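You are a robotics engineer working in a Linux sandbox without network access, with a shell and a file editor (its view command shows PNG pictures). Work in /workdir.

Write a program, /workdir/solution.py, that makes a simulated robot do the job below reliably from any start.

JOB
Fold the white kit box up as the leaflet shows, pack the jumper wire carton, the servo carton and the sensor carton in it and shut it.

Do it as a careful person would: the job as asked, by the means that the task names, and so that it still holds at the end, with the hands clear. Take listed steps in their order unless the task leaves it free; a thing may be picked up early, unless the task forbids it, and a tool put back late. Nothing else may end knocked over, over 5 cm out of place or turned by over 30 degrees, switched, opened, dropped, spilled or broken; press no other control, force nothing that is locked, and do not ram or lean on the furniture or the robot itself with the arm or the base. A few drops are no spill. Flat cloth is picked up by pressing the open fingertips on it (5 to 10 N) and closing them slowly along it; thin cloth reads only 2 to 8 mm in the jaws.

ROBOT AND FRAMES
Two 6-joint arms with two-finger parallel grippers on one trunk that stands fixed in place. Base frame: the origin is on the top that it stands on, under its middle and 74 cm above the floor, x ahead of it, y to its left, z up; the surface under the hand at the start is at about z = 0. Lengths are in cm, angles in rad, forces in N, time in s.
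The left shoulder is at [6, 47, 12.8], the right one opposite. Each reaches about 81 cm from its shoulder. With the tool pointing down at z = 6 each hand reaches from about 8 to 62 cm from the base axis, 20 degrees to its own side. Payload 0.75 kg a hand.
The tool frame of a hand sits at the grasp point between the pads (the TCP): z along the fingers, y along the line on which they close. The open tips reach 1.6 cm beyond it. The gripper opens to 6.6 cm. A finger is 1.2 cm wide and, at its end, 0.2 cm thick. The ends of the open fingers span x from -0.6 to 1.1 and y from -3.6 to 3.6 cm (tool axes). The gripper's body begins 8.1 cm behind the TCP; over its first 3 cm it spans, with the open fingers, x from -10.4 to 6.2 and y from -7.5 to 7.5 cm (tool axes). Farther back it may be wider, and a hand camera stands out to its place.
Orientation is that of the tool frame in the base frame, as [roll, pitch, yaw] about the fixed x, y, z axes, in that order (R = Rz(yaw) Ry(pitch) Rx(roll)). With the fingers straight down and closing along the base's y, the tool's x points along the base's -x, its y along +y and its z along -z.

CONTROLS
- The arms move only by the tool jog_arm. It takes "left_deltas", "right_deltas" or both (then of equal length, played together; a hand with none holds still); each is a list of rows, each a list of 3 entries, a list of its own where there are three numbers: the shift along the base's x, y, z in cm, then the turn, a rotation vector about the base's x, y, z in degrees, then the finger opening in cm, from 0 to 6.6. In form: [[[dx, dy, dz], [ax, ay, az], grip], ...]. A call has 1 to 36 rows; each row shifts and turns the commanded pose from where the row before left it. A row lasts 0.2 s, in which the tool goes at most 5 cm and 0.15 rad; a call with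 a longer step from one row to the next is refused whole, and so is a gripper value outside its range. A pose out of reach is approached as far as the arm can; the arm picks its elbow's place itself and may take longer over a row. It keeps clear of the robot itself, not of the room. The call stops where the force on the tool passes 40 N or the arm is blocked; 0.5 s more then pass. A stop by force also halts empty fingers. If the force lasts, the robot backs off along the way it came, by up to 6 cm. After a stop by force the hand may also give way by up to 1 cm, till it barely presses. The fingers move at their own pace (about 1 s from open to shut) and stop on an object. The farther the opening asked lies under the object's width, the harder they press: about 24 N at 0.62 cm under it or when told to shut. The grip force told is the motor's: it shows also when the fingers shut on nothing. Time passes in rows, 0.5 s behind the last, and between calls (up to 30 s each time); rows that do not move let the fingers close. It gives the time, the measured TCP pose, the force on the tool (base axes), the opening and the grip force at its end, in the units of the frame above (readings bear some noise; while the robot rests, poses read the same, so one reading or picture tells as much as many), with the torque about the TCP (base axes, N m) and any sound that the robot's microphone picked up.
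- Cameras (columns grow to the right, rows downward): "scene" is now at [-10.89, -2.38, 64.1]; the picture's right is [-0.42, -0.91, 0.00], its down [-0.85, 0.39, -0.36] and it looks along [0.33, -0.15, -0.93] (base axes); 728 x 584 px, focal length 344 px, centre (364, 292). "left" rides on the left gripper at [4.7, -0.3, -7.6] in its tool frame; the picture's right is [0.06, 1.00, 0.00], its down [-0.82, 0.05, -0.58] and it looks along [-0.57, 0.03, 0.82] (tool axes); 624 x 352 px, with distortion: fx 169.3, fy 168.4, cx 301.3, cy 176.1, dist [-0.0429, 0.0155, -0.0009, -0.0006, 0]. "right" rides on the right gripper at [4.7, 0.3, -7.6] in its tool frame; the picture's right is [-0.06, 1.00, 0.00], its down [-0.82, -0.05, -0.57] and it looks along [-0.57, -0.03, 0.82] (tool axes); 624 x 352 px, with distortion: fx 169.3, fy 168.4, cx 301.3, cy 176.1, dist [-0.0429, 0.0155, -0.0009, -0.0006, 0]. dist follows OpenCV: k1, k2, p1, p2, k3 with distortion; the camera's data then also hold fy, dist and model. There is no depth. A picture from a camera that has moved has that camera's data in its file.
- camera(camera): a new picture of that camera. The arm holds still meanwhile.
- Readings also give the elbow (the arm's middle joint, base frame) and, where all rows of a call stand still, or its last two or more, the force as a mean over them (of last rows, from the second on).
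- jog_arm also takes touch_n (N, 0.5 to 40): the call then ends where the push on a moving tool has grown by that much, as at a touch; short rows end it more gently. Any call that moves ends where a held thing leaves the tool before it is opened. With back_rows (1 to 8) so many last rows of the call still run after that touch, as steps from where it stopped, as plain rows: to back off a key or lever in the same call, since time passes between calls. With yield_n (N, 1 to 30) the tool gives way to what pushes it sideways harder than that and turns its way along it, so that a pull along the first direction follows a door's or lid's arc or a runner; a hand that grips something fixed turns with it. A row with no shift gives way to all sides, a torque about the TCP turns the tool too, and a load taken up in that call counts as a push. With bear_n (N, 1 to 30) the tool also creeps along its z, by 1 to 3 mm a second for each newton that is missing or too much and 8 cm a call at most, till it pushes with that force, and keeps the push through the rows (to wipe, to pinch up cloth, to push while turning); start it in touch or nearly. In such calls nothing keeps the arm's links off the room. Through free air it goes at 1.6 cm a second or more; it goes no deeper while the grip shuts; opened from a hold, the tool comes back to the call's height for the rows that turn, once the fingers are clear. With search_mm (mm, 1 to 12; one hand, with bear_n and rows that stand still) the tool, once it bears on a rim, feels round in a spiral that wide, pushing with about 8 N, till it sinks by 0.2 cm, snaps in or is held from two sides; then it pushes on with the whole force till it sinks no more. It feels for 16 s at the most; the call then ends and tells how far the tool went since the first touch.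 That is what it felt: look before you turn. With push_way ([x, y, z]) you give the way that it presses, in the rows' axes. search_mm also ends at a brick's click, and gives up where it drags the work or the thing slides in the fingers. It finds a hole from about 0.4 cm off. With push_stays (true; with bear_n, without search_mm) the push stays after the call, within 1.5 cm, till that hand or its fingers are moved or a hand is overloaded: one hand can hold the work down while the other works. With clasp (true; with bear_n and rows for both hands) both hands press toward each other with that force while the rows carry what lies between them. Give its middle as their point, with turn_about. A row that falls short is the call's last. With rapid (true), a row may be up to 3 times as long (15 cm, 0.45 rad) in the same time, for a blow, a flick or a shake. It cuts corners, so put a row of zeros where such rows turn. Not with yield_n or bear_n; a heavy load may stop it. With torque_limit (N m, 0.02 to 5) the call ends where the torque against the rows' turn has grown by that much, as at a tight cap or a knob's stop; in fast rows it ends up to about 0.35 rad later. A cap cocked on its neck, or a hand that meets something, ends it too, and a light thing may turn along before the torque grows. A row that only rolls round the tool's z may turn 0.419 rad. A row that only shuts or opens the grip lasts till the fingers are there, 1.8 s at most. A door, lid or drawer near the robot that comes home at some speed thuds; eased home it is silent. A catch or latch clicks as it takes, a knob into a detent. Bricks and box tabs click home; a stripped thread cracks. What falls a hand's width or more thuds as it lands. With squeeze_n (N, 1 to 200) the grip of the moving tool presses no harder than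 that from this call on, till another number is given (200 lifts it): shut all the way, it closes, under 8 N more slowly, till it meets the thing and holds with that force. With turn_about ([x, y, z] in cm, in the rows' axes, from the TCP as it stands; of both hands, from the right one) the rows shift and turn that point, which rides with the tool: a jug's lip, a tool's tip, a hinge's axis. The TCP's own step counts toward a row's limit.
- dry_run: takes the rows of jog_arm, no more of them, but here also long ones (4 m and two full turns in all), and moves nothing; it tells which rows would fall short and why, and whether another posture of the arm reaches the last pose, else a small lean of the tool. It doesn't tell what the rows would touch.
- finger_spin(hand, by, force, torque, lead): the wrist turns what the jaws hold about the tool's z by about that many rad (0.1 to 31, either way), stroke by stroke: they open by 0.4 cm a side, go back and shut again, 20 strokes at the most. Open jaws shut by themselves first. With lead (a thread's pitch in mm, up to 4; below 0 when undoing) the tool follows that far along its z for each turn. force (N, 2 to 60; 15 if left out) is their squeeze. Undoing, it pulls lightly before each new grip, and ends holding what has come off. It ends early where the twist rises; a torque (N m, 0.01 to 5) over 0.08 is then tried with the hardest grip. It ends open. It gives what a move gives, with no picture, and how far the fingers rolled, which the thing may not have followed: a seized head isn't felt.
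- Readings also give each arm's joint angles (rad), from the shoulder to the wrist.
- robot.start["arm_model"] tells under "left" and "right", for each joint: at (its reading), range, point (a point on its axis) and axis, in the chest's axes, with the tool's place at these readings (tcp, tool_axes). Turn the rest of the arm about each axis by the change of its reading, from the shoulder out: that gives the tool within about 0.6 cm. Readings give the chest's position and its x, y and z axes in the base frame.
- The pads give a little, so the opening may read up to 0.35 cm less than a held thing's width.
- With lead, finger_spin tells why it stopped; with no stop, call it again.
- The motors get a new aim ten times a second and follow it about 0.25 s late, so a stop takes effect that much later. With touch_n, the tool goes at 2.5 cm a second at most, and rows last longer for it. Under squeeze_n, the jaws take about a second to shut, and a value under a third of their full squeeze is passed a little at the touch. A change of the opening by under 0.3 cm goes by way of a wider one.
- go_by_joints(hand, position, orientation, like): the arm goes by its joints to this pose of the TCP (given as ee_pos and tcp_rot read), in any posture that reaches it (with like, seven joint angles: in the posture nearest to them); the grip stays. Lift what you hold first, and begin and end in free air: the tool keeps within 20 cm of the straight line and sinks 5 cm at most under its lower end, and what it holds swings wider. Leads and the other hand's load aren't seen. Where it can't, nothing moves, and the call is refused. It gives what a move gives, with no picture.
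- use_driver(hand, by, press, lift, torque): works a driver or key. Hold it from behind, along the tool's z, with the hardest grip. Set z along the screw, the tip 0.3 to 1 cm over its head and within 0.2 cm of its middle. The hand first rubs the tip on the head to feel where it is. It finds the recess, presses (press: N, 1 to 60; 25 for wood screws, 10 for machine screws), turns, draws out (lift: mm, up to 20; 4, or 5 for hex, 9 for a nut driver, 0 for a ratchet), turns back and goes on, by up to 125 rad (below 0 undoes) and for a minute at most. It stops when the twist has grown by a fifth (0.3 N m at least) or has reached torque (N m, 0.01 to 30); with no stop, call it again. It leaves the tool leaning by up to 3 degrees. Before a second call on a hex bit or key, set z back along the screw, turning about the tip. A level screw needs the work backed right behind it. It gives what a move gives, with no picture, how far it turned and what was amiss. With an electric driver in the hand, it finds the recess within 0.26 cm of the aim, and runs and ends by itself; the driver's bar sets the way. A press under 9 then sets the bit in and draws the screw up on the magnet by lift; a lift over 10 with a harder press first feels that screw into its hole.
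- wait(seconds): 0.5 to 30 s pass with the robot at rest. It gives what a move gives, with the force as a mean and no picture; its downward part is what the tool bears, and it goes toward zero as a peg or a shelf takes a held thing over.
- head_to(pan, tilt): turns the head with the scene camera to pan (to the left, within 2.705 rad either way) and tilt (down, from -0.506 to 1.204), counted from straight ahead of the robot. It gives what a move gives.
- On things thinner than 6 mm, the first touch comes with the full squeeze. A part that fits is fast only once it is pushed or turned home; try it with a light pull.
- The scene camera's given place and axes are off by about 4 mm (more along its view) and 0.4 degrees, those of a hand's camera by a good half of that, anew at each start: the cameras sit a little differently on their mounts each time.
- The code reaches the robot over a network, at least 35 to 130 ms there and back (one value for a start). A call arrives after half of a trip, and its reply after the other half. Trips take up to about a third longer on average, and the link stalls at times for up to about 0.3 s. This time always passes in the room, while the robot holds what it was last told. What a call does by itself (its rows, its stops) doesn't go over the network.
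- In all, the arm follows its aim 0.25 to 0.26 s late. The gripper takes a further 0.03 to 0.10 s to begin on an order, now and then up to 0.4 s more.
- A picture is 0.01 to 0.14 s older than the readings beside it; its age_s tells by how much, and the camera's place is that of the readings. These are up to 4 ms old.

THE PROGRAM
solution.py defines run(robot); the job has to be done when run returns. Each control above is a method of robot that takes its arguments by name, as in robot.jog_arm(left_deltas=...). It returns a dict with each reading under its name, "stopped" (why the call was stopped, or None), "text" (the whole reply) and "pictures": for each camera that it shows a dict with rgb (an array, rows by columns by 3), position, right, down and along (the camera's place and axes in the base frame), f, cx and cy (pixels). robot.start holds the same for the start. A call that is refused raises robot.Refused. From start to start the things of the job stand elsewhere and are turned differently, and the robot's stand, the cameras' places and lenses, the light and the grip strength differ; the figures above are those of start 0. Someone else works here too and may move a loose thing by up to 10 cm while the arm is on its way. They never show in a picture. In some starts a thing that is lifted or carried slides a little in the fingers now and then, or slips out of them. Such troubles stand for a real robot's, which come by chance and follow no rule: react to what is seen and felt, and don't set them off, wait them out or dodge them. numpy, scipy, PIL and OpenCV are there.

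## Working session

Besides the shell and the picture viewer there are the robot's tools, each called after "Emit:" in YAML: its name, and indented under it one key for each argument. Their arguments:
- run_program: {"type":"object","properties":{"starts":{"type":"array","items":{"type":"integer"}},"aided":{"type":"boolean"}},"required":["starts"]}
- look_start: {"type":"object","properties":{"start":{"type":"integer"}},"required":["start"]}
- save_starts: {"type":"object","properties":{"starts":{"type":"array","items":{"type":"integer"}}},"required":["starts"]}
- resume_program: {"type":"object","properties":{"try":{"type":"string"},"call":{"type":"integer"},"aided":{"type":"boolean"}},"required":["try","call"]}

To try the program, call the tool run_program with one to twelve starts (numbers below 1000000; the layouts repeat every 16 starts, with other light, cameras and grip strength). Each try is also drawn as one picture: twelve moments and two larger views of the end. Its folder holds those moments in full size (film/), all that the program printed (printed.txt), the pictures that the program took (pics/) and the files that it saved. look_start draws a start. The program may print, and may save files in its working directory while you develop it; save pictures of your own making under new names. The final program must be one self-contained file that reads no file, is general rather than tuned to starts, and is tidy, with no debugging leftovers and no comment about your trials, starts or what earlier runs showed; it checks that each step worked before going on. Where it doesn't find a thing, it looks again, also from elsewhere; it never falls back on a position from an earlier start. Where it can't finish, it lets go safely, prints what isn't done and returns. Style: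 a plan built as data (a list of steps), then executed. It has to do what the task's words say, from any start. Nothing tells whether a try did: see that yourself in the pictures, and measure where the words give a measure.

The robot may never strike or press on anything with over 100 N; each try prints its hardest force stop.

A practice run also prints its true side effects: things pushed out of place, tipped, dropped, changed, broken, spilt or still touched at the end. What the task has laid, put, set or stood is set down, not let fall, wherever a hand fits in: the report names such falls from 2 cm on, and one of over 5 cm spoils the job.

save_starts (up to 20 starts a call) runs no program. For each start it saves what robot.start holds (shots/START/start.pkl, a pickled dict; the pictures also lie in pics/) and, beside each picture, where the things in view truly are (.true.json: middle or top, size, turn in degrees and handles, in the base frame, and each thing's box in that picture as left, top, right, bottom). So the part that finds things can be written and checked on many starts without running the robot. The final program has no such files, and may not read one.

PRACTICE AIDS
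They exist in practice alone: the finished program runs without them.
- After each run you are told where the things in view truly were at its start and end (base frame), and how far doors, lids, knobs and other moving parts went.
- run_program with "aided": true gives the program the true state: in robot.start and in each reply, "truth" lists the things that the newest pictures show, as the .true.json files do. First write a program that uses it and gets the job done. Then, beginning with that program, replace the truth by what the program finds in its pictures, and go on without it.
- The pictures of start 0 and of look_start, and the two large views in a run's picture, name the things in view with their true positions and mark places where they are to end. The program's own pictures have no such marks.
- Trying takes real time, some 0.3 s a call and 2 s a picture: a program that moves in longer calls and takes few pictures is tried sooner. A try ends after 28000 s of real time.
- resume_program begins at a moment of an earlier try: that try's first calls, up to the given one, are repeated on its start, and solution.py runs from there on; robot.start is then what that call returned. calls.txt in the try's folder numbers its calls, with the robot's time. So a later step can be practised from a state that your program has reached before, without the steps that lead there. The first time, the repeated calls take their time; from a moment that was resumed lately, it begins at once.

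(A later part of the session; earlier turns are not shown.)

Emit:
run_program:
  starts: [0,1,2,3,4,5,6,7]
  aided: true

```text
start 0: the program ran to its end; ended at 6 s after 5 calls; force stops 0; side effects: none; picture: runs/041_start0/film.png
truly, at the start (base frame, cm): white kit box middle [19.4, 6.6, 0.2], turned 23.0 degrees; jumper wire carton middle [11.9, -18.2, 0.9], turned -110.0 degrees; white kit box inside top [19.3, 6.7, 0.3], turned 23.0 degrees; servo carton middle [0.5, -18.0, 1.0], turned -83.0 degrees; sensor carton middle [7.7, -30.9, 1.0], turned -67.0 degrees; white kit box right front ear middle [34.6, 0.9, 0.2], turned to -0.0 degrees (shut 90.0, open 0.0); white kit box front wall middle [23.9, -3.7, 0.2], turned to -0.0 degrees (shut 90.0, open 0.0); white kit box wall top middle [25.0, -6.4, 0.2], turned to -0.0 degrees (shut 90.0, open 0.0); white kit box inner wall middle [26.1, -9.0, 0.2], turned to -0.0 degrees (shut 90.0, open 0.0); white kit box right side middle [30.1, 11.3, 0.2], turned to 0.0 degrees (shut 90.0, open 0.0); label printer power button middle [48.1, -40.2, 8.3], slid to -0.0 (shut 0.0, open 0.2); white kit box left front ear middle [13.1, -8.4, 0.2], turned to -0.0 degrees (shut 90.0, open 0.0); white kit box left side middle [8.6, 1.9, 0.2], turned to 0.0 degrees (shut 90.0, open 0.0); white kit box right back ear middle [25.6, 21.5, 0.2], turned to 0.0 degrees (shut 90.0, open 0.0); white kit box back wall middle [14.9, 16.9, 0.2], turned to -0.0 degrees (shut 90.0, open 0.0); box leaflet middle [44.9, 23.8, 13.3], turned -84.0 degrees
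truly, at the end (base frame, cm): white kit box middle [19.4, 6.6, 0.2], turned 23.0 degrees; jumper wire carton middle [11.9, -18.2, 0.9], turned -110.0 degrees; white kit box inside top [19.3, 6.7, 0.3], turned 23.0 degrees; servo carton middle [0.5, -18.0, 1.0], turned -83.0 degrees; sensor carton middle [7.7, -30.9, 1.0], turned -67.0 degrees; white kit box right lid wing middle [20.3, 31.3, 0.2], turned to 0.0 degrees (shut 90.0, open 0.0); white kit box lid flap middle [6.5, 36.1, 0.2], turned to 0.0 degrees (shut 90.0, open 0.0); label printer power button middle [48.1, -40.2, 8.3], slid to -0.0 (shut 0.0, open 0.2); white kit box lid middle [10.6, 26.7, 0.2], turned to 0.0 degrees (shut 90.0, open 0.0); white kit box right back ear middle [25.6, 21.5, 0.2], turned to 0.0 degrees (shut 90.0, open 0.0); box leaflet middle [44.9, 23.8, 13.3], turned -84.0 degrees; white kit box back wall middle [14.9, 16.9, 0.2], turned to -0.0 degrees (shut 90.0, open 0.0); white kit box left lid wing middle [0.7, 22.7, 0.2], turned to 0.0 degrees (shut 90.0, open 0.0); label printer middle [56.9, -37.0, 6.5], turned -92.0 degrees; white kit box right side middle [30.1, 11.3, 0.2], turned to 0.0 degrees (shut 90.0, open 0.0); white kit box inner wall middle [26.1, -9.0, 0.2], turned to -0.0 degrees (shut 90.0, open 0.0)
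truly, parts that move: white kit box right front ear turns from 90 (shut) to 0 (open) degrees: -0 at the start, -0 to -0 on the way, -0 at the end; white kit box front wall turns from 90 (shut) to 0 (open) degrees: -0 at the start, -0 to -0 on the way, -0 at the end; white kit box wall top turns from 90 (shut) to 0 (open) degrees: -0 at the start, -0 to -0 on the way, -0 at the end; white kit box inner wall turns from 90 (shut) to 0 (open) degrees: -0 at the start, -0 to -0 on the way, -0 at the end; white kit box right side turns from 90 (shut) to 0 (open) degrees: 0 at the start, 0 to 0 on the way, 0 at the end; label printer power button slides from 0 (shut) to 2 (open) mm: -0 at the start, -0 to -0 on the way, -0 at the end; white kit box left front ear turns from 90 (shut) to 0 (open) degrees: -0 at the start, -0 to -0 on the way, -0 at the end; white kit box left side turns from 90 (shut) to 0 (open) degrees: 0 at the start, 0 to 0 on the way, 0 at the end

start 1: the program ran to its end; ended at 6 s after 5 calls; force stops 0; side effects: none; picture: runs/041_start1/film.png
truly, at the start (base frame, cm): white kit box middle [12.0, -20.1, 0.2], turned -157.0 degrees; jumper wire carton middle [14.5, 23.1, 0.9], turned -7.0 degrees; white kit box inside top [12.1, -20.2, 0.3], turned -157.0 degrees; servo carton middle [21.1, 3.2, 1.0], turned -105.0 degrees; sensor carton middle [13.0, 10.6, 1.0], turned 10.0 degrees; white kit box left back ear middle [27.1, -25.9, 0.2], turned to 0.0 degrees (shut 90.0, open 0.0); white kit box left lid wing middle [30.4, -36.5, 0.2], turned to 0.0 degrees (shut 90.0, open 0.0); white kit box left side middle [22.8, -15.6, 0.2], turned to 0.0 degrees (shut 90.0, open 0.0); white kit box left front ear middle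 [18.5, -5.2, 0.2], turned to -0.0 degrees (shut 90.0, open 0.0); white kit box back wall middle [16.3, -30.4, 0.2], turned to -0.0 degrees (shut 90.0, open 0.0); white kit box lid middle [20.4, -40.3, 0.2], turned to 0.0 degrees (shut 90.0, open 0.0); white kit box lid flap middle [24.3, -49.8, 0.2], turned to 0.0 degrees (shut 90.0, open 0.0); white kit box inner wall middle [5.5, -4.4, 0.2], turned to -0.0 degrees (shut 90.0, open 0.0); white kit box wall top middle [6.6, -7.0, 0.2], turned to -0.0 degrees (shut 90.0, open 0.0); white kit box front wall middle [7.7, -9.7, 0.2], turned to -0.0 degrees (shut 90.0, open 0.0); white kit box right back ear middle [5.5, -34.9, 0.2], turned to 0.0 degrees (shut 90.0, open 0.0)
truly, at the end (base frame, cm): white kit box middle [12.0, -20.1, 0.2], turned -157.0 degrees; jumper wire carton middle [14.5, 23.1, 0.9], turned -7.0 degrees; white kit box inside top [12.1, -20.2, 0.3], turned -157.0 degrees; servo carton middle [21.1, 3.2, 1.0], turned -105.0 degrees; sensor carton middle [13.0, 10.6, 1.0], turned 10.0 degrees; white kit box lid middle [20.4, -40.3, 0.2], turned to 0.0 degrees (shut 90.0, open 0.0); white kit box lid flap middle [24.3, -49.8, 0.2], turned to 0.0 degrees (shut 90.0, open 0.0); white kit box left lid wing middle [30.4, -36.5, 0.2], turned to 0.0 degrees (shut 90.0, open 0.0); white kit box back wall middle [16.3, -30.4, 0.2], turned to -0.0 degrees (shut 90.0, open 0.0); white kit box right back ear middle [5.5, -34.9, 0.2], turned to 0.0 degrees (shut 90.0, open 0.0); white kit box left back ear middle [27.1, -25.9, 0.2], turned to 0.0 degrees (shut 90.0, open 0.0); white kit box right side middle [1.2, -24.6, 0.2], turned to 0.0 degrees (shut 90.0, open 0.0); white kit box left side middle [22.8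, -15.6, 0.2], turned to 0.0 degrees (shut 90.0, open 0.0)
truly, parts that move: white kit box left back ear turns from 90 (shut) to 0 (open) degrees: 0 at the start, 0 to 0 on the way, 0 at the end; white kit box left lid wing turns from 90 (shut) to 0 (open) degrees: 0 at the start, 0 to 0 on the way, 0 at the end; white kit box left side turns from 90 (shut) to 0 (open) degrees: 0 at the start, 0 to 0 on the way, 0 at the end; white kit box left front ear turns from 90 (shut) to 0 (open) degrees: -0 at the start, -0 to -0 on the way, -0 at the end; white kit box back wall turns from 90 (shut) to 0 (open) degrees: -0 at the start, -0 to -0 on the way, -0 at the end; white kit box lid turns from 90 (shut) to 0 (open) degrees: 0 at the start, 0 to 0 on the way, 0 at the end; white kit box lid flap turns from 90 (shut) to 0 (open) degrees: 0 at the start, 0 to 0 on the way, 0 at the end; white kit box inner wall turns from 90 (shut) to 0 (open) degrees: -0 at the start, -0 to -0 on the way, -0 at the end

start 2: the program ran to its end; ended at 5 s after 5 calls; force stops 0; side effects: none; picture: runs/041_start2/film.png
truly, at the start (base frame, cm): white kit box middle [16.5, 3.7, 0.2], turned 4.0 degrees; jumper wire carton middle [16.5, -28.4, 0.9], turned -87.0 degrees; white kit box inside top [16.5, 3.9, 0.3], turned 4.0 degrees; servo carton middle [24.2, -41.4, 1.0], turned 143.0 degrees; sensor carton middle [4.3, -17.5, 1.0], turned -93.0 degrees; label printer power button middle [48.1, -50.2, 8.3], slid to -0.0 (shut 0.0, open 0.2); tape dispenser middle [62.5, 50.0, 3.6], turned -87.0 degrees; white kit box right lid wing middle [25.7, 26.6, 0.2], turned to 0.0 degrees (shut 90.0, open 0.0); box leaflet middle [42.5, 15.5, 13.3], turned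 -95.0 degrees; white kit box lid flap middle [14.4, 35.8, 0.2], turned to 0.0 degrees (shut 90.0, open 0.0); label printer middle [56.9, -47.0, 6.5], turned -92.0 degrees; white kit box lid middle [15.1, 25.6, 0.2], turned to 0.0 degrees (shut 90.0, open 0.0); white kit box right back ear middle [27.4, 15.6, 0.2], turned to 0.0 degrees (shut 90.0, open 0.0); white kit box back wall middle [15.8, 14.9, 0.2], turned to -0.0 degrees (shut 90.0, open 0.0)
truly, at the end (base frame, cm): white kit box middle [16.5, 3.7, 0.2], turned 4.0 degrees; jumper wire carton middle [16.5, -28.4, 0.9], turned -87.0 degrees; white kit box inside top [16.5, 3.9, 0.3], turned 4.0 degrees; servo carton middle [24.2, -41.4, 1.0], turned 143.0 degrees; sensor carton middle [4.3, -17.5, 1.0], turned -93.0 degrees; white kit box lid flap middle [14.4, 35.8, 0.2], turned to 0.0 degrees (shut 90.0, open 0.0); white kit box right lid wing middle [25.7, 26.6, 0.2], turned to 0.0 degrees (shut 90.0, open 0.0); label printer power button middle [48.1, -50.2, 8.3], slid to -0.0 (shut 0.0, open 0.2); white kit box lid middle [15.1, 25.6, 0.2], turned to 0.0 degrees (shut 90.0, open 0.0); white kit box left lid wing middle [4.4, 25.2, 0.2], turned to 0.0 degrees (shut 90.0, open 0.0); white kit box right back ear middle [27.4, 15.6, 0.2], turned to 0.0 degrees (shut 90.0, open 0.0); box leaflet middle [42.5, 15.5, 13.3], turned -95.0 degrees; label printer middle [56.9, -47.0, 6.5], turned -92.0 degrees; white kit box back wall middle [15.8, 14.9, 0.2], turned to -0.0 degrees (shut 90.0, open 0.0); white kit box inner wall middle [17.6, -13.2, 0.2], turned to -0.0 degrees (shut 90.0, open 0.0); white kit box wall top middle [17.4, -10.4, 0.2], turned to -0.0 degrees (shut 90.0, open 0.0)
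truly, parts that move: label printer power button slides from 0 (shut) to 2 (open) mm: -0 at the start, -0 to -0 on the way, -0 at the end; white kit box right lid wing turns from 90 (shut) to 0 (open) degrees: 0 at the start, 0 to 0 on the way, 0 at the end; white kit box lid flap turns from 90 (shut) to 0 (open) degrees: 0 at the start, 0 to 0 on the way, 0 at the end; white kit box lid turns from 90 (shut) to 0 (open) degrees: 0 at the start, 0 to 0 on the way, 0 at the end; white kit box right back ear turns from 90 (shut) to 0 (open) degrees: 0 at the start, 0 to 0 on the way, 0 at the end; white kit box back wall turns from 90 (shut) to 0 (open) degrees: -0 at the start, -0 to -0 on the way, -0 at the end; white kit box left lid wing turns from 90 (shut) to 0 (open) degrees: 0 at the start, 0 to 0 on the way, 0 at the end; white kit box inner wall turns from 90 (shut) to 0 (open) degrees: -0 at the start, -0 to -0 on the way, -0 at the end

start 3: the program ran to its end; ended at 6 s after 5 calls; force stops 0; side effects: none; picture: runs/041_start3/film.png
truly, at the start (base frame, cm): white kit box middle [2.7, 16.0, 0.2], turned -1.0 degrees; jumper wire carton middle [12.3, -14.5, 0.9], turned 128.0 degrees; white kit box inside top [2.8, 16.1, 0.3], turned -1.0 degrees; servo carton middle [1.5, -11.5, 1.0], turned 18.0 degrees; sensor carton middle [26.1, 2.4, 1.0], turned -97.0 degrees; box leaflet middle [44.7, 7.4, 13.3], turned -84.0 degrees; white kit box right front ear middle [14.3, 4.6, 0.2], turned to -0.0 degrees (shut 90.0, open 0.0); white kit box right side middle [14.5, 15.9, 0.2], turned to 0.0 degrees (shut 90.0, open 0.0); white kit box right lid wing middle [13.6, 38.1, 0.2], turned to 0.0 degrees (shut 90.0, open 0.0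); white kit box right back ear middle [14.6, 27.0, 0.2], turned to 0.0 degrees (shut 90.0, open 0.0); white kit box wall top middle [2.6, 1.9, 0.2], turned to -0.0 degrees (shut 90.0, open 0.0); white kit box front wall middle [2.6, 4.8, 0.2], turned to -0.0 degrees (shut 90.0, open 0.0); white kit box inner wall middle [2.6, -1.0, 0.2], turned to -0.0 degrees (shut 90.0, open 0.0); white kit box lid middle [3.0, 37.9, 0.2], turned to 0.0 degrees (shut 90.0, open 0.0); white kit box back wall middle [2.9, 27.2, 0.2], turned to -0.0 degrees (shut 90.0, open 0.0); white kit box left front ear middle [-9.1, 4.8, 0.2], turned to -0.0 degrees (shut 90.0, open 0.0)
truly, at the end (base frame, cm): white kit box middle [2.7, 16.0, 0.2], turned -1.0 degrees; jumper wire carton middle [12.3, -14.5, 0.9], turned 128.0 degrees; white kit box inside top [2.8, 16.1, 0.3], turned -1.0 degrees; servo carton middle [1.5, -11.5, 1.0], turned 18.0 degrees; sensor carton middle [26.1, 2.4, 1.0], turned -97.0 degrees; white kit box right lid wing middle [13.6, 38.1, 0.2], turned to 0.0 degrees (shut 90.0, open 0.0); label printer power button middle [43.1, -35.2, 8.3], slid to -0.0 (shut 0.0, open 0.2); white kit box right back ear middle [14.6, 27.0, 0.2], turned to 0.0 degrees (shut 90.0, open 0.0); white kit box lid middle [3.0, 37.9, 0.2], turned to 0.0 degrees (shut 90.0, open 0.0); white kit box back wall middle [2.9, 27.2, 0.2], turned to -0.0 degrees (shut 90.0, open 0.0); label printer middle [51.9, -32.0, 6.5], turned -92.0 degrees; white kit box right side middle [14.5, 15.9, 0.2], turned to 0.0 degrees (shut 90.0, open 0.0); white kit box left lid wing middle [-7.7, 38.3, 0.2], turned to 0.0 degrees (shut 90.0, open 0.0); white kit box left back ear middle [-8.8, 27.3, 0.2],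 turned to 0.0 degrees (shut 90.0, open 0.0)
truly, parts that move: white kit box right front ear turns from 90 (shut) to 0 (open) degrees: -0 at the start, -0 to -0 on the way, -0 at the end; white kit box right side turns from 90 (shut) to 0 (open) degrees: 0 at the start, 0 to 0 on the way, 0 at the end; white kit box right lid wing turns from 90 (shut) to 0 (open) degrees: 0 at the start, 0 to 0 on the way, 0 at the end; white kit box right back ear turns from 90 (shut) to 0 (open) degrees: 0 at the start, 0 to 0 on the way, 0 at the end; white kit box wall top turns from 90 (shut) to 0 (open) degrees: -0 at the start, -0 to -0 on the way, -0 at the end; white kit box front wall turns from 90 (shut) to 0 (open) degrees: -0 at the start, -0 to -0 on the way, -0 at the end; white kit box inner wall turns from 90 (shut) to 0 (open) degrees: -0 at the start, -0 to -0 on the way, -0 at the end; white kit box lid turns from 90 (shut) to 0 (open) degrees: 0 at the start, 0 to 0 on the way, 0 at the end

start 4: the program ran to its end; ended at 6 s after 5 calls; force stops 0; side effects: none; picture: runs/041_start4/film.png
truly, at the start (base frame, cm): white kit box middle [11.0, -17.4, 0.2], turned 172.0 degrees; jumper wire carton middle [14.4, 15.8, 0.9], turned -82.0 degrees; white kit box inside top [11.0, -17.6, 0.3], turned 172.0 degrees; servo carton middle [23.2, 10.0, 1.0], turned -98.0 degrees; sensor carton middle [0.9, 11.0, 1.0], turned 93.0 degrees; white kit box left side middle [22.6, -19.1, 0.2], turned to 0.0 degrees (shut 90.0, open 0.0); white kit box left front ear middle [24.2, -7.9, 0.2], turned to -0.0 degrees (shut 90.0, open 0.0); white kit box left back ear middle [21.0, -30.1, 0.2], turned to 0.0 degrees (shut 90.0, open 0.0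); white kit box inner wall middle [13.4, -0.6, 0.2], turned to -0.0 degrees (shut 90.0, open 0.0); white kit box front wall middle [12.6, -6.3, 0.2], turned to -0.0 degrees (shut 90.0, open 0.0); white kit box wall top middle [13.0, -3.4, 0.2], turned to -0.0 degrees (shut 90.0, open 0.0); white kit box back wall middle [9.4, -28.5, 0.2], turned to -0.0 degrees (shut 90.0, open 0.0); white kit box left lid wing middle [18.4, -40.9, 0.2], turned to 0.0 degrees (shut 90.0, open 0.0); white kit box lid middle [7.9, -39.1, 0.2], turned to 0.0 degrees (shut 90.0, open 0.0); white kit box right side middle [-0.6, -15.7, 0.2], turned to 0.0 degrees (shut 90.0, open 0.0); white kit box right front ear middle [1.0, -4.6, 0.2], turned to -0.0 degrees (shut 90.0, open 0.0)
truly, at the end (base frame, cm): white kit box middle [11.0, -17.4, 0.2], turned 172.0 degrees; jumper wire carton middle [14.4, 15.8, 0.9], turned -82.0 degrees; white kit box inside top [11.0, -17.6, 0.3], turned 172.0 degrees; servo carton middle [23.2, 10.0, 1.0], turned -98.0 degrees; sensor carton middle [0.9, 11.0, 1.0], turned 93.0 degrees; white kit box left lid wing middle [18.4, -40.9, 0.2], turned to 0.0 degrees (shut 90.0, open 0.0); white kit box lid middle [7.9, -39.1, 0.2], turned to 0.0 degrees (shut 90.0, open 0.0); white kit box left back ear middle [21.0, -30.1, 0.2], turned to 0.0 degrees (shut 90.0, open 0.0); white kit box back wall middle [9.4, -28.5, 0.2], turned to -0.0 degrees (shut 90.0, open 0.0); white kit box right lid wing middle [-2.7, -37.9, 0.2], turned to 0.0 degrees (shut 90.0, open 0.0); white kit box left side middle [22.6, -19.1, 0.2], turned to 0.0 degrees (shut 90.0, open 0.0); white kit box right back ear middle [-2.2, -26.8, 0.2], turned to 0.0 degrees (shut 90.0, open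 0.0); white kit box right side middle [-0.6, -15.7, 0.2], turned to 0.0 degrees (shut 90.0, open 0.0)
truly, parts that move: white kit box left side turns from 90 (shut) to 0 (open) degrees: 0 at the start, 0 to 0 on the way, 0 at the end; white kit box left front ear turns from 90 (shut) to 0 (open) degrees: -0 at the start, -0 to -0 on the way, -0 at the end; white kit box left back ear turns from 90 (shut) to 0 (open) degrees: 0 at the start, 0 to 0 on the way, 0 at the end; white kit box inner wall turns from 90 (shut) to 0 (open) degrees: -0 at the start, -0 to -0 on the way, -0 at the end; white kit box front wall turns from 90 (shut) to 0 (open) degrees: -0 at the start, -0 to -0 on the way, -0 at the end; white kit box wall top turns from 90 (shut) to 0 (open) degrees: -0 at the start, -0 to -0 on the way, -0 at the end; white kit box back wall turns from 90 (shut) to 0 (open) degrees: -0 at the start, -0 to -0 on the way, -0 at the end; white kit box left lid wing turns from 90 (shut) to 0 (open) degrees: 0 at the start, 0 to 0 on the way, 0 at the end

start 5: the program ran to its end; ended at 5 s after 5 calls; force stops 0; side effects: none; picture: runs/041_start5/film.png
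truly, at the start (base frame, cm): white kit box middle [16.8, -18.5, 0.2], turned 156.0 degrees; jumper wire carton middle [9.8, 24.4, 0.9], turned -130.0 degrees; white kit box inside top [16.7, -18.7, 0.3], turned 156.0 degrees; servo carton middle [24.3, 13.1, 1.0], turned 72.0 degrees; sensor carton middle [0.3, 14.8, 1.0], turned 107.0 degrees; white kit box left front ear middle [32.0, -12.9, 0.2], turned to -0.0 degrees (shut 90.0, open 0.0); white kit box left side middle [27.5, -23.2, 0.2], turned to 0.0 degrees (shut 90.0, open 0.0); white kit box front wall middle [21.3, -8.2, 0.2], turned to -0.0 degrees (shut 90.0, open 0.0); white kit box wall top middle [22.4, -5.6, 0.2], turned to -0.0 degrees (shut 90.0, open 0.0); white kit box inner wall middle [23.6, -3.0, 0.2], turned to -0.0 degrees (shut 90.0, open 0.0); white kit box left back ear middle [23.1, -33.5, 0.2], turned to 0.0 degrees (shut 90.0, open 0.0); white kit box back wall middle [12.3, -28.8, 0.2], turned to -0.0 degrees (shut 90.0, open 0.0); white kit box right front ear middle [10.6, -3.5, 0.2], turned to -0.0 degrees (shut 90.0, open 0.0); white kit box right side middle [6.1, -13.9, 0.2], turned to 0.0 degrees (shut 90.0, open 0.0); white kit box left lid wing middle [17.7, -43.2, 0.2], turned to 0.0 degrees (shut 90.0, open 0.0); white kit box right back ear middle [1.6, -24.1, 0.2], turned to 0.0 degrees (shut 90.0, open 0.0)
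truly, at the end (base frame, cm): white kit box middle [16.8, -18.5, 0.2], turned 156.0 degrees; jumper wire carton middle [9.8, 24.4, 0.9], turned -130.0 degrees; white kit box inside top [16.7, -18.7, 0.3], turned 156.0 degrees; servo carton middle [24.3, 13.1, 1.0], turned 72.0 degrees; sensor carton middle [0.3, 14.8, 1.0], turned 107.0 degrees; white kit box left lid wing middle [17.7, -43.2, 0.2], turned to 0.0 degrees (shut 90.0, open 0.0); white kit box left back ear middle [23.1, -33.5, 0.2], turned to 0.0 degrees (shut 90.0, open 0.0); white kit box lid middle [8.0, -38.6, 0.2], turned to 0.0 degrees (shut 90.0, open 0.0); white kit box back wall middle [12.3, -28.8, 0.2], turned to -0.0 degrees (shut 90.0, open 0.0); white kit box left side middle [27.5, -23.2, 0.2], turned to 0.0 degrees (shut 90.0, open 0.0); white kit box right lid wing middle [-1.9, -34.7, 0.2], turned to 0.0 degrees (shut 90.0, open 0.0); white kit box right back ear middle [1.6, -24.1, 0.2], turned to 0.0 degrees (shut 90.0, open 0.0); white kit box left front ear middle [32.0, -12.9, 0.2], turned to -0.0 degrees (shut 90.0, open 0.0); white kit box right side middle [6.1, -13.9, 0.2], turned to 0.0 degrees (shut 90.0, open 0.0); white kit box front wall middle [21.3, -8.2, 0.2], turned to -0.0 degrees (shut 90.0, open 0.0)
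truly, parts that move: white kit box left front ear turns from 90 (shut) to 0 (open) degrees: -0 at the start, -0 to -0 on the way, -0 at the end; white kit box left side turns from 90 (shut) to 0 (open) degrees: 0 at the start, 0 to 0 on the way, 0 at the end; white kit box front wall turns from 90 (shut) to 0 (open) degrees: -0 at the start, -0 to -0 on the way, -0 at the end; white kit box wall top turns from 90 (shut) to 0 (open) degrees: -0 at the start, -0 to -0 on the way, -0 at the end; white kit box inner wall turns from 90 (shut) to 0 (open) degrees: -0 at the start, -0 to -0 on the way, -0 at the end; white kit box left back ear turns from 90 (shut) to 0 (open) degrees: 0 at the start, 0 to 0 on the way, 0 at the end; white kit box back wall turns from 90 (shut) to 0 (open) degrees: -0 at the start, -0 to -0 on the way, -0 at the end; white kit box right front ear turns from 90 (shut) to 0 (open) degrees: -0 at the start, -0 to -0 on the way, -0 at the end

start 6: the program ran to its end; ended at 6 s after 5 calls; force stops 0; side effects: none; picture: runs/041_start6/film.png
truly, at the start (base frame, cm): white kit box middle [25.4, 4.9, 0.2], turned -19.0 degrees; jumper wire carton middle [-0.2, -17.0, 0.9], turned -109.0 degrees; white kit box inside top [25.5, 5.1, 0.3], turned -19.0 degrees; servo carton middle [24.9, -26.6, 1.0], turned 128.0 degrees; sensor carton middle [34.3, -16.8, 1.0], turned 23.0 degrees; white kit box right side middle [36.4, 1.0, 0.2], turned to -0.0 degrees (shut 90.0, open 0.0); white kit box right back ear middle [40.1, 11.6, 0.2], turned to 0.0 degrees (shut 90.0, open 0.0); box leaflet middle [55.9, 6.4, 13.3], turned -91.0 degrees; white kit box right front ear middle [32.7, -9.6, 0.2], turned to -0.0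 degrees (shut 90.0, open 0.0); white kit box back wall middle [29.1, 15.5, 0.2], turned to -0.0 degrees (shut 90.0, open 0.0); white kit box front wall middle [21.7, -5.7, 0.2], turned to 0.0 degrees (shut 90.0, open 0.0); white kit box wall top middle [20.7, -8.4, 0.2], turned to 0.0 degrees (shut 90.0, open 0.0); white kit box inner wall middle [19.8, -11.1, 0.2], turned to 0.0 degrees (shut 90.0, open 0.0); white kit box right lid wing middle [42.9, 22.4, 0.2], turned to 0.0 degrees (shut 90.0, open 0.0); white kit box left side middle [14.3, 8.8, 0.2], turned to 0.0 degrees (shut 90.0, open 0.0); white kit box lid middle [32.7, 25.6, 0.2], turned to 0.0 degrees (shut 90.0, open 0.0)
truly, at the end (base frame, cm): white kit box middle [25.4, 4.9, 0.2], turned -19.0 degrees; jumper wire carton middle [-0.2, -17.0, 0.9], turned -109.0 degrees; white kit box inside top [25.5, 5.1, 0.3], turned -19.0 degrees; servo carton middle [24.9, -26.6, 1.0], turned 128.0 degrees; sensor carton middle [34.3, -16.8, 1.0], turned 23.0 degrees; white kit box left lid wing middle [22.7, 29.5, 0.2], turned to 0.0 degrees (shut 90.0, open 0.0); white kit box lid flap middle [36.1, 35.3, 0.2], turned to -0.0 degrees (shut 90.0, open 0.0); label printer power button middle [48.1, -40.2, 8.3], slid to -0.0 (shut 0.0, open 0.2); white kit box lid middle [32.7, 25.6, 0.2], turned to 0.0 degrees (shut 90.0, open 0.0); white kit box left back ear middle [18.1, 19.4, 0.2], turned to 0.0 degrees (shut 90.0, open 0.0); white kit box back wall middle [29.1, 15.5, 0.2], turned to -0.0 degrees (shut 90.0, open 0.0); white kit box right lid wing middle [42.9, 22.4, 0.2], turned to 0.0 degrees (shut 90.0, open 0.0); label printer middle [56.9, -37.0, 6.5], turned -92.0 degrees; white kit box inner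 wall middle [19.8, -11.1, 0.2], turned to 0.0 degrees (shut 90.0, open 0.0); white kit box wall top middle [20.7, -8.4, 0.2], turned to 0.0 degrees (shut 90.0, open 0.0); white kit box left side middle [14.3, 8.8, 0.2], turned to 0.0 degrees (shut 90.0, open 0.0)
truly, parts that move: white kit box right side turns from 90 (shut) to 0 (open) degrees: -0 at the start, -0 to -0 on the way, -0 at the end; white kit box right back ear turns from 90 (shut) to 0 (open) degrees: 0 at the start, 0 to 0 on the way, 0 at the end; white kit box right front ear turns from 90 (shut) to 0 (open) degrees: -0 at the start, -0 to -0 on the way, -0 at the end; white kit box back wall turns from 90 (shut) to 0 (open) degrees: -0 at the start, -0 to -0 on the way, -0 at the end; white kit box front wall turns from 90 (shut) to 0 (open) degrees: 0 at the start, 0 to 0 on the way, 0 at the end; white kit box wall top turns from 90 (shut) to 0 (open) degrees: 0 at the start, 0 to 0 on the way, 0 at the end; white kit box inner wall turns from 90 (shut) to 0 (open) degrees: 0 at the start, 0 to 0 on the way, 0 at the end; white kit box right lid wing turns from 90 (shut) to 0 (open) degrees: 0 at the start, 0 to 0 on the way, 0 at the end

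start 7: the program ran to its end; ended at 6 s after 5 calls; force stops 0; side effects: none; picture: runs/041_start7/film.png
truly, at the start (base frame, cm): white kit box middle [17.9, 11.6, 0.2], turned 4.0 degrees; jumper wire carton middle [17.7, -15.2, 0.9], turned -75.0 degrees; white kit box inside top [17.9, 11.8, 0.3], turned 4.0 degrees; servo carton middle [28.2, -17.9, 1.0], turned 138.0 degrees; sensor carton middle [1.0, -11.7, 1.0], turned 171.0 degrees; white kit box right side middle [29.6, 12.4, 0.2], turned to 0.0 degrees (shut 90.0, open 0.0); box leaflet middle [52.1, 13.6, 13.3], turned -103.0 degrees; white kit box right front ear middle [30.4, 1.2, 0.2], turned to -0.0 degrees (shut 90.0, open 0.0); white kit box right back ear middle [28.9, 23.5, 0.2], turned to 0.0 degrees (shut 90.0, open 0.0); white kit box front wall middle [18.7, 0.4, 0.2], turned to -0.0 degrees (shut 90.0, open 0.0); white kit box wall top middle [18.9, -2.5, 0.2], turned to -0.0 degrees (shut 90.0, open 0.0); white kit box inner wall middle [19.1, -5.3, 0.2], turned to -0.0 degrees (shut 90.0, open 0.0); white kit box back wall middle [17.2, 22.8, 0.2], turned to -0.0 degrees (shut 90.0, open 0.0); white kit box right lid wing middle [27.1, 34.5, 0.2], turned to 0.0 degrees (shut 90.0, open 0.0); white kit box left side middle [6.2, 10.8, 0.2], turned to 0.0 degrees (shut 90.0, open 0.0); white kit box left front ear middle [7.0, -0.4, 0.2], turned to -0.0 degrees (shut 90.0, open 0.0)
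truly, at the end (base frame, cm): white kit box middle [17.9, 11.6, 0.2], turned 4.0 degrees; jumper wire carton middle [17.7, -15.2, 0.9], turned -75.0 degrees; white kit box inside top [17.9, 11.8, 0.3], turned 4.0 degrees; servo carton middle [28.2, -17.9, 1.0], turned 138.0 degrees; sensor carton middle [1.0, -11.7, 1.0], turned 171.0 degrees; white kit box lid flap middle [15.8, 43.7, 0.2], turned to 0.0 degrees (shut 90.0, open 0.0); white kit box right lid wing middle [27.1, 34.5, 0.2], turned to 0.0 degrees (shut 90.0, open 0.0); white kit box lid middle [16.5, 33.5, 0.2], turned to 0.0 degrees (shut 90.0, open 0.0); label printer power button middle [48.1, -40.2, 8.3], slid to -0.0 (shut 0.0, open 0.2); white kit box left lid wing middle [5.8, 33.1, 0.2], turned to 0.0 degrees (shut 90.0, open 0.0); white kit box back wall middle [17.2, 22.8, 0.2], turned to -0.0 degrees (shut 90.0, open 0.0); white kit box right back ear middle [28.9, 23.5, 0.2], turned to 0.0 degrees (shut 90.0, open 0.0); white kit box left back ear middle [5.5, 22.0, 0.2], turned to 0.0 degrees (shut 90.0, open 0.0); label printer middle [56.9, -37.0, 6.5], turned -92.0 degrees; white kit box right side middle [29.6, 12.4, 0.2], turned to 0.0 degrees (shut 90.0, open 0.0); white kit box left side middle [6.2, 10.8, 0.2], turned to 0.0 degrees (shut 90.0, open 0.0)
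truly, parts that move: white kit box right side turns from 90 (shut) to 0 (open) degrees: 0 at the start, 0 to 0 on the way, 0 at the end; white kit box right front ear turns from 90 (shut) to 0 (open) degrees: -0 at the start, -0 to -0 on the way, -0 at the end; white kit box right back ear turns from 90 (shut) to 0 (open) degrees: 0 at the start, 0 to 0 on the way, 0 at the end; white kit box front wall turns from 90 (shut) to 0 (open) degrees: -0 at the start, -0 to -0 on the way, -0 at the end; white kit box wall top turns from 90 (shut) to 0 (open) degrees: -0 at the start, -0 to -0 on the way, -0 at the end; white kit box inner wall turns from 90 (shut) to 0 (open) degrees: -0 at the start, -0 to -0 on the way, -0 at the end; white kit box back wall turns from 90 (shut) to 0 (open) degrees: -0 at the start, -0 to -0 on the way, -0 at the end; white kit box right lid wing turns from 90 (shut) to 0 (open) degrees: 0 at the start, 0 to 0 on the way, 0 at the end
```

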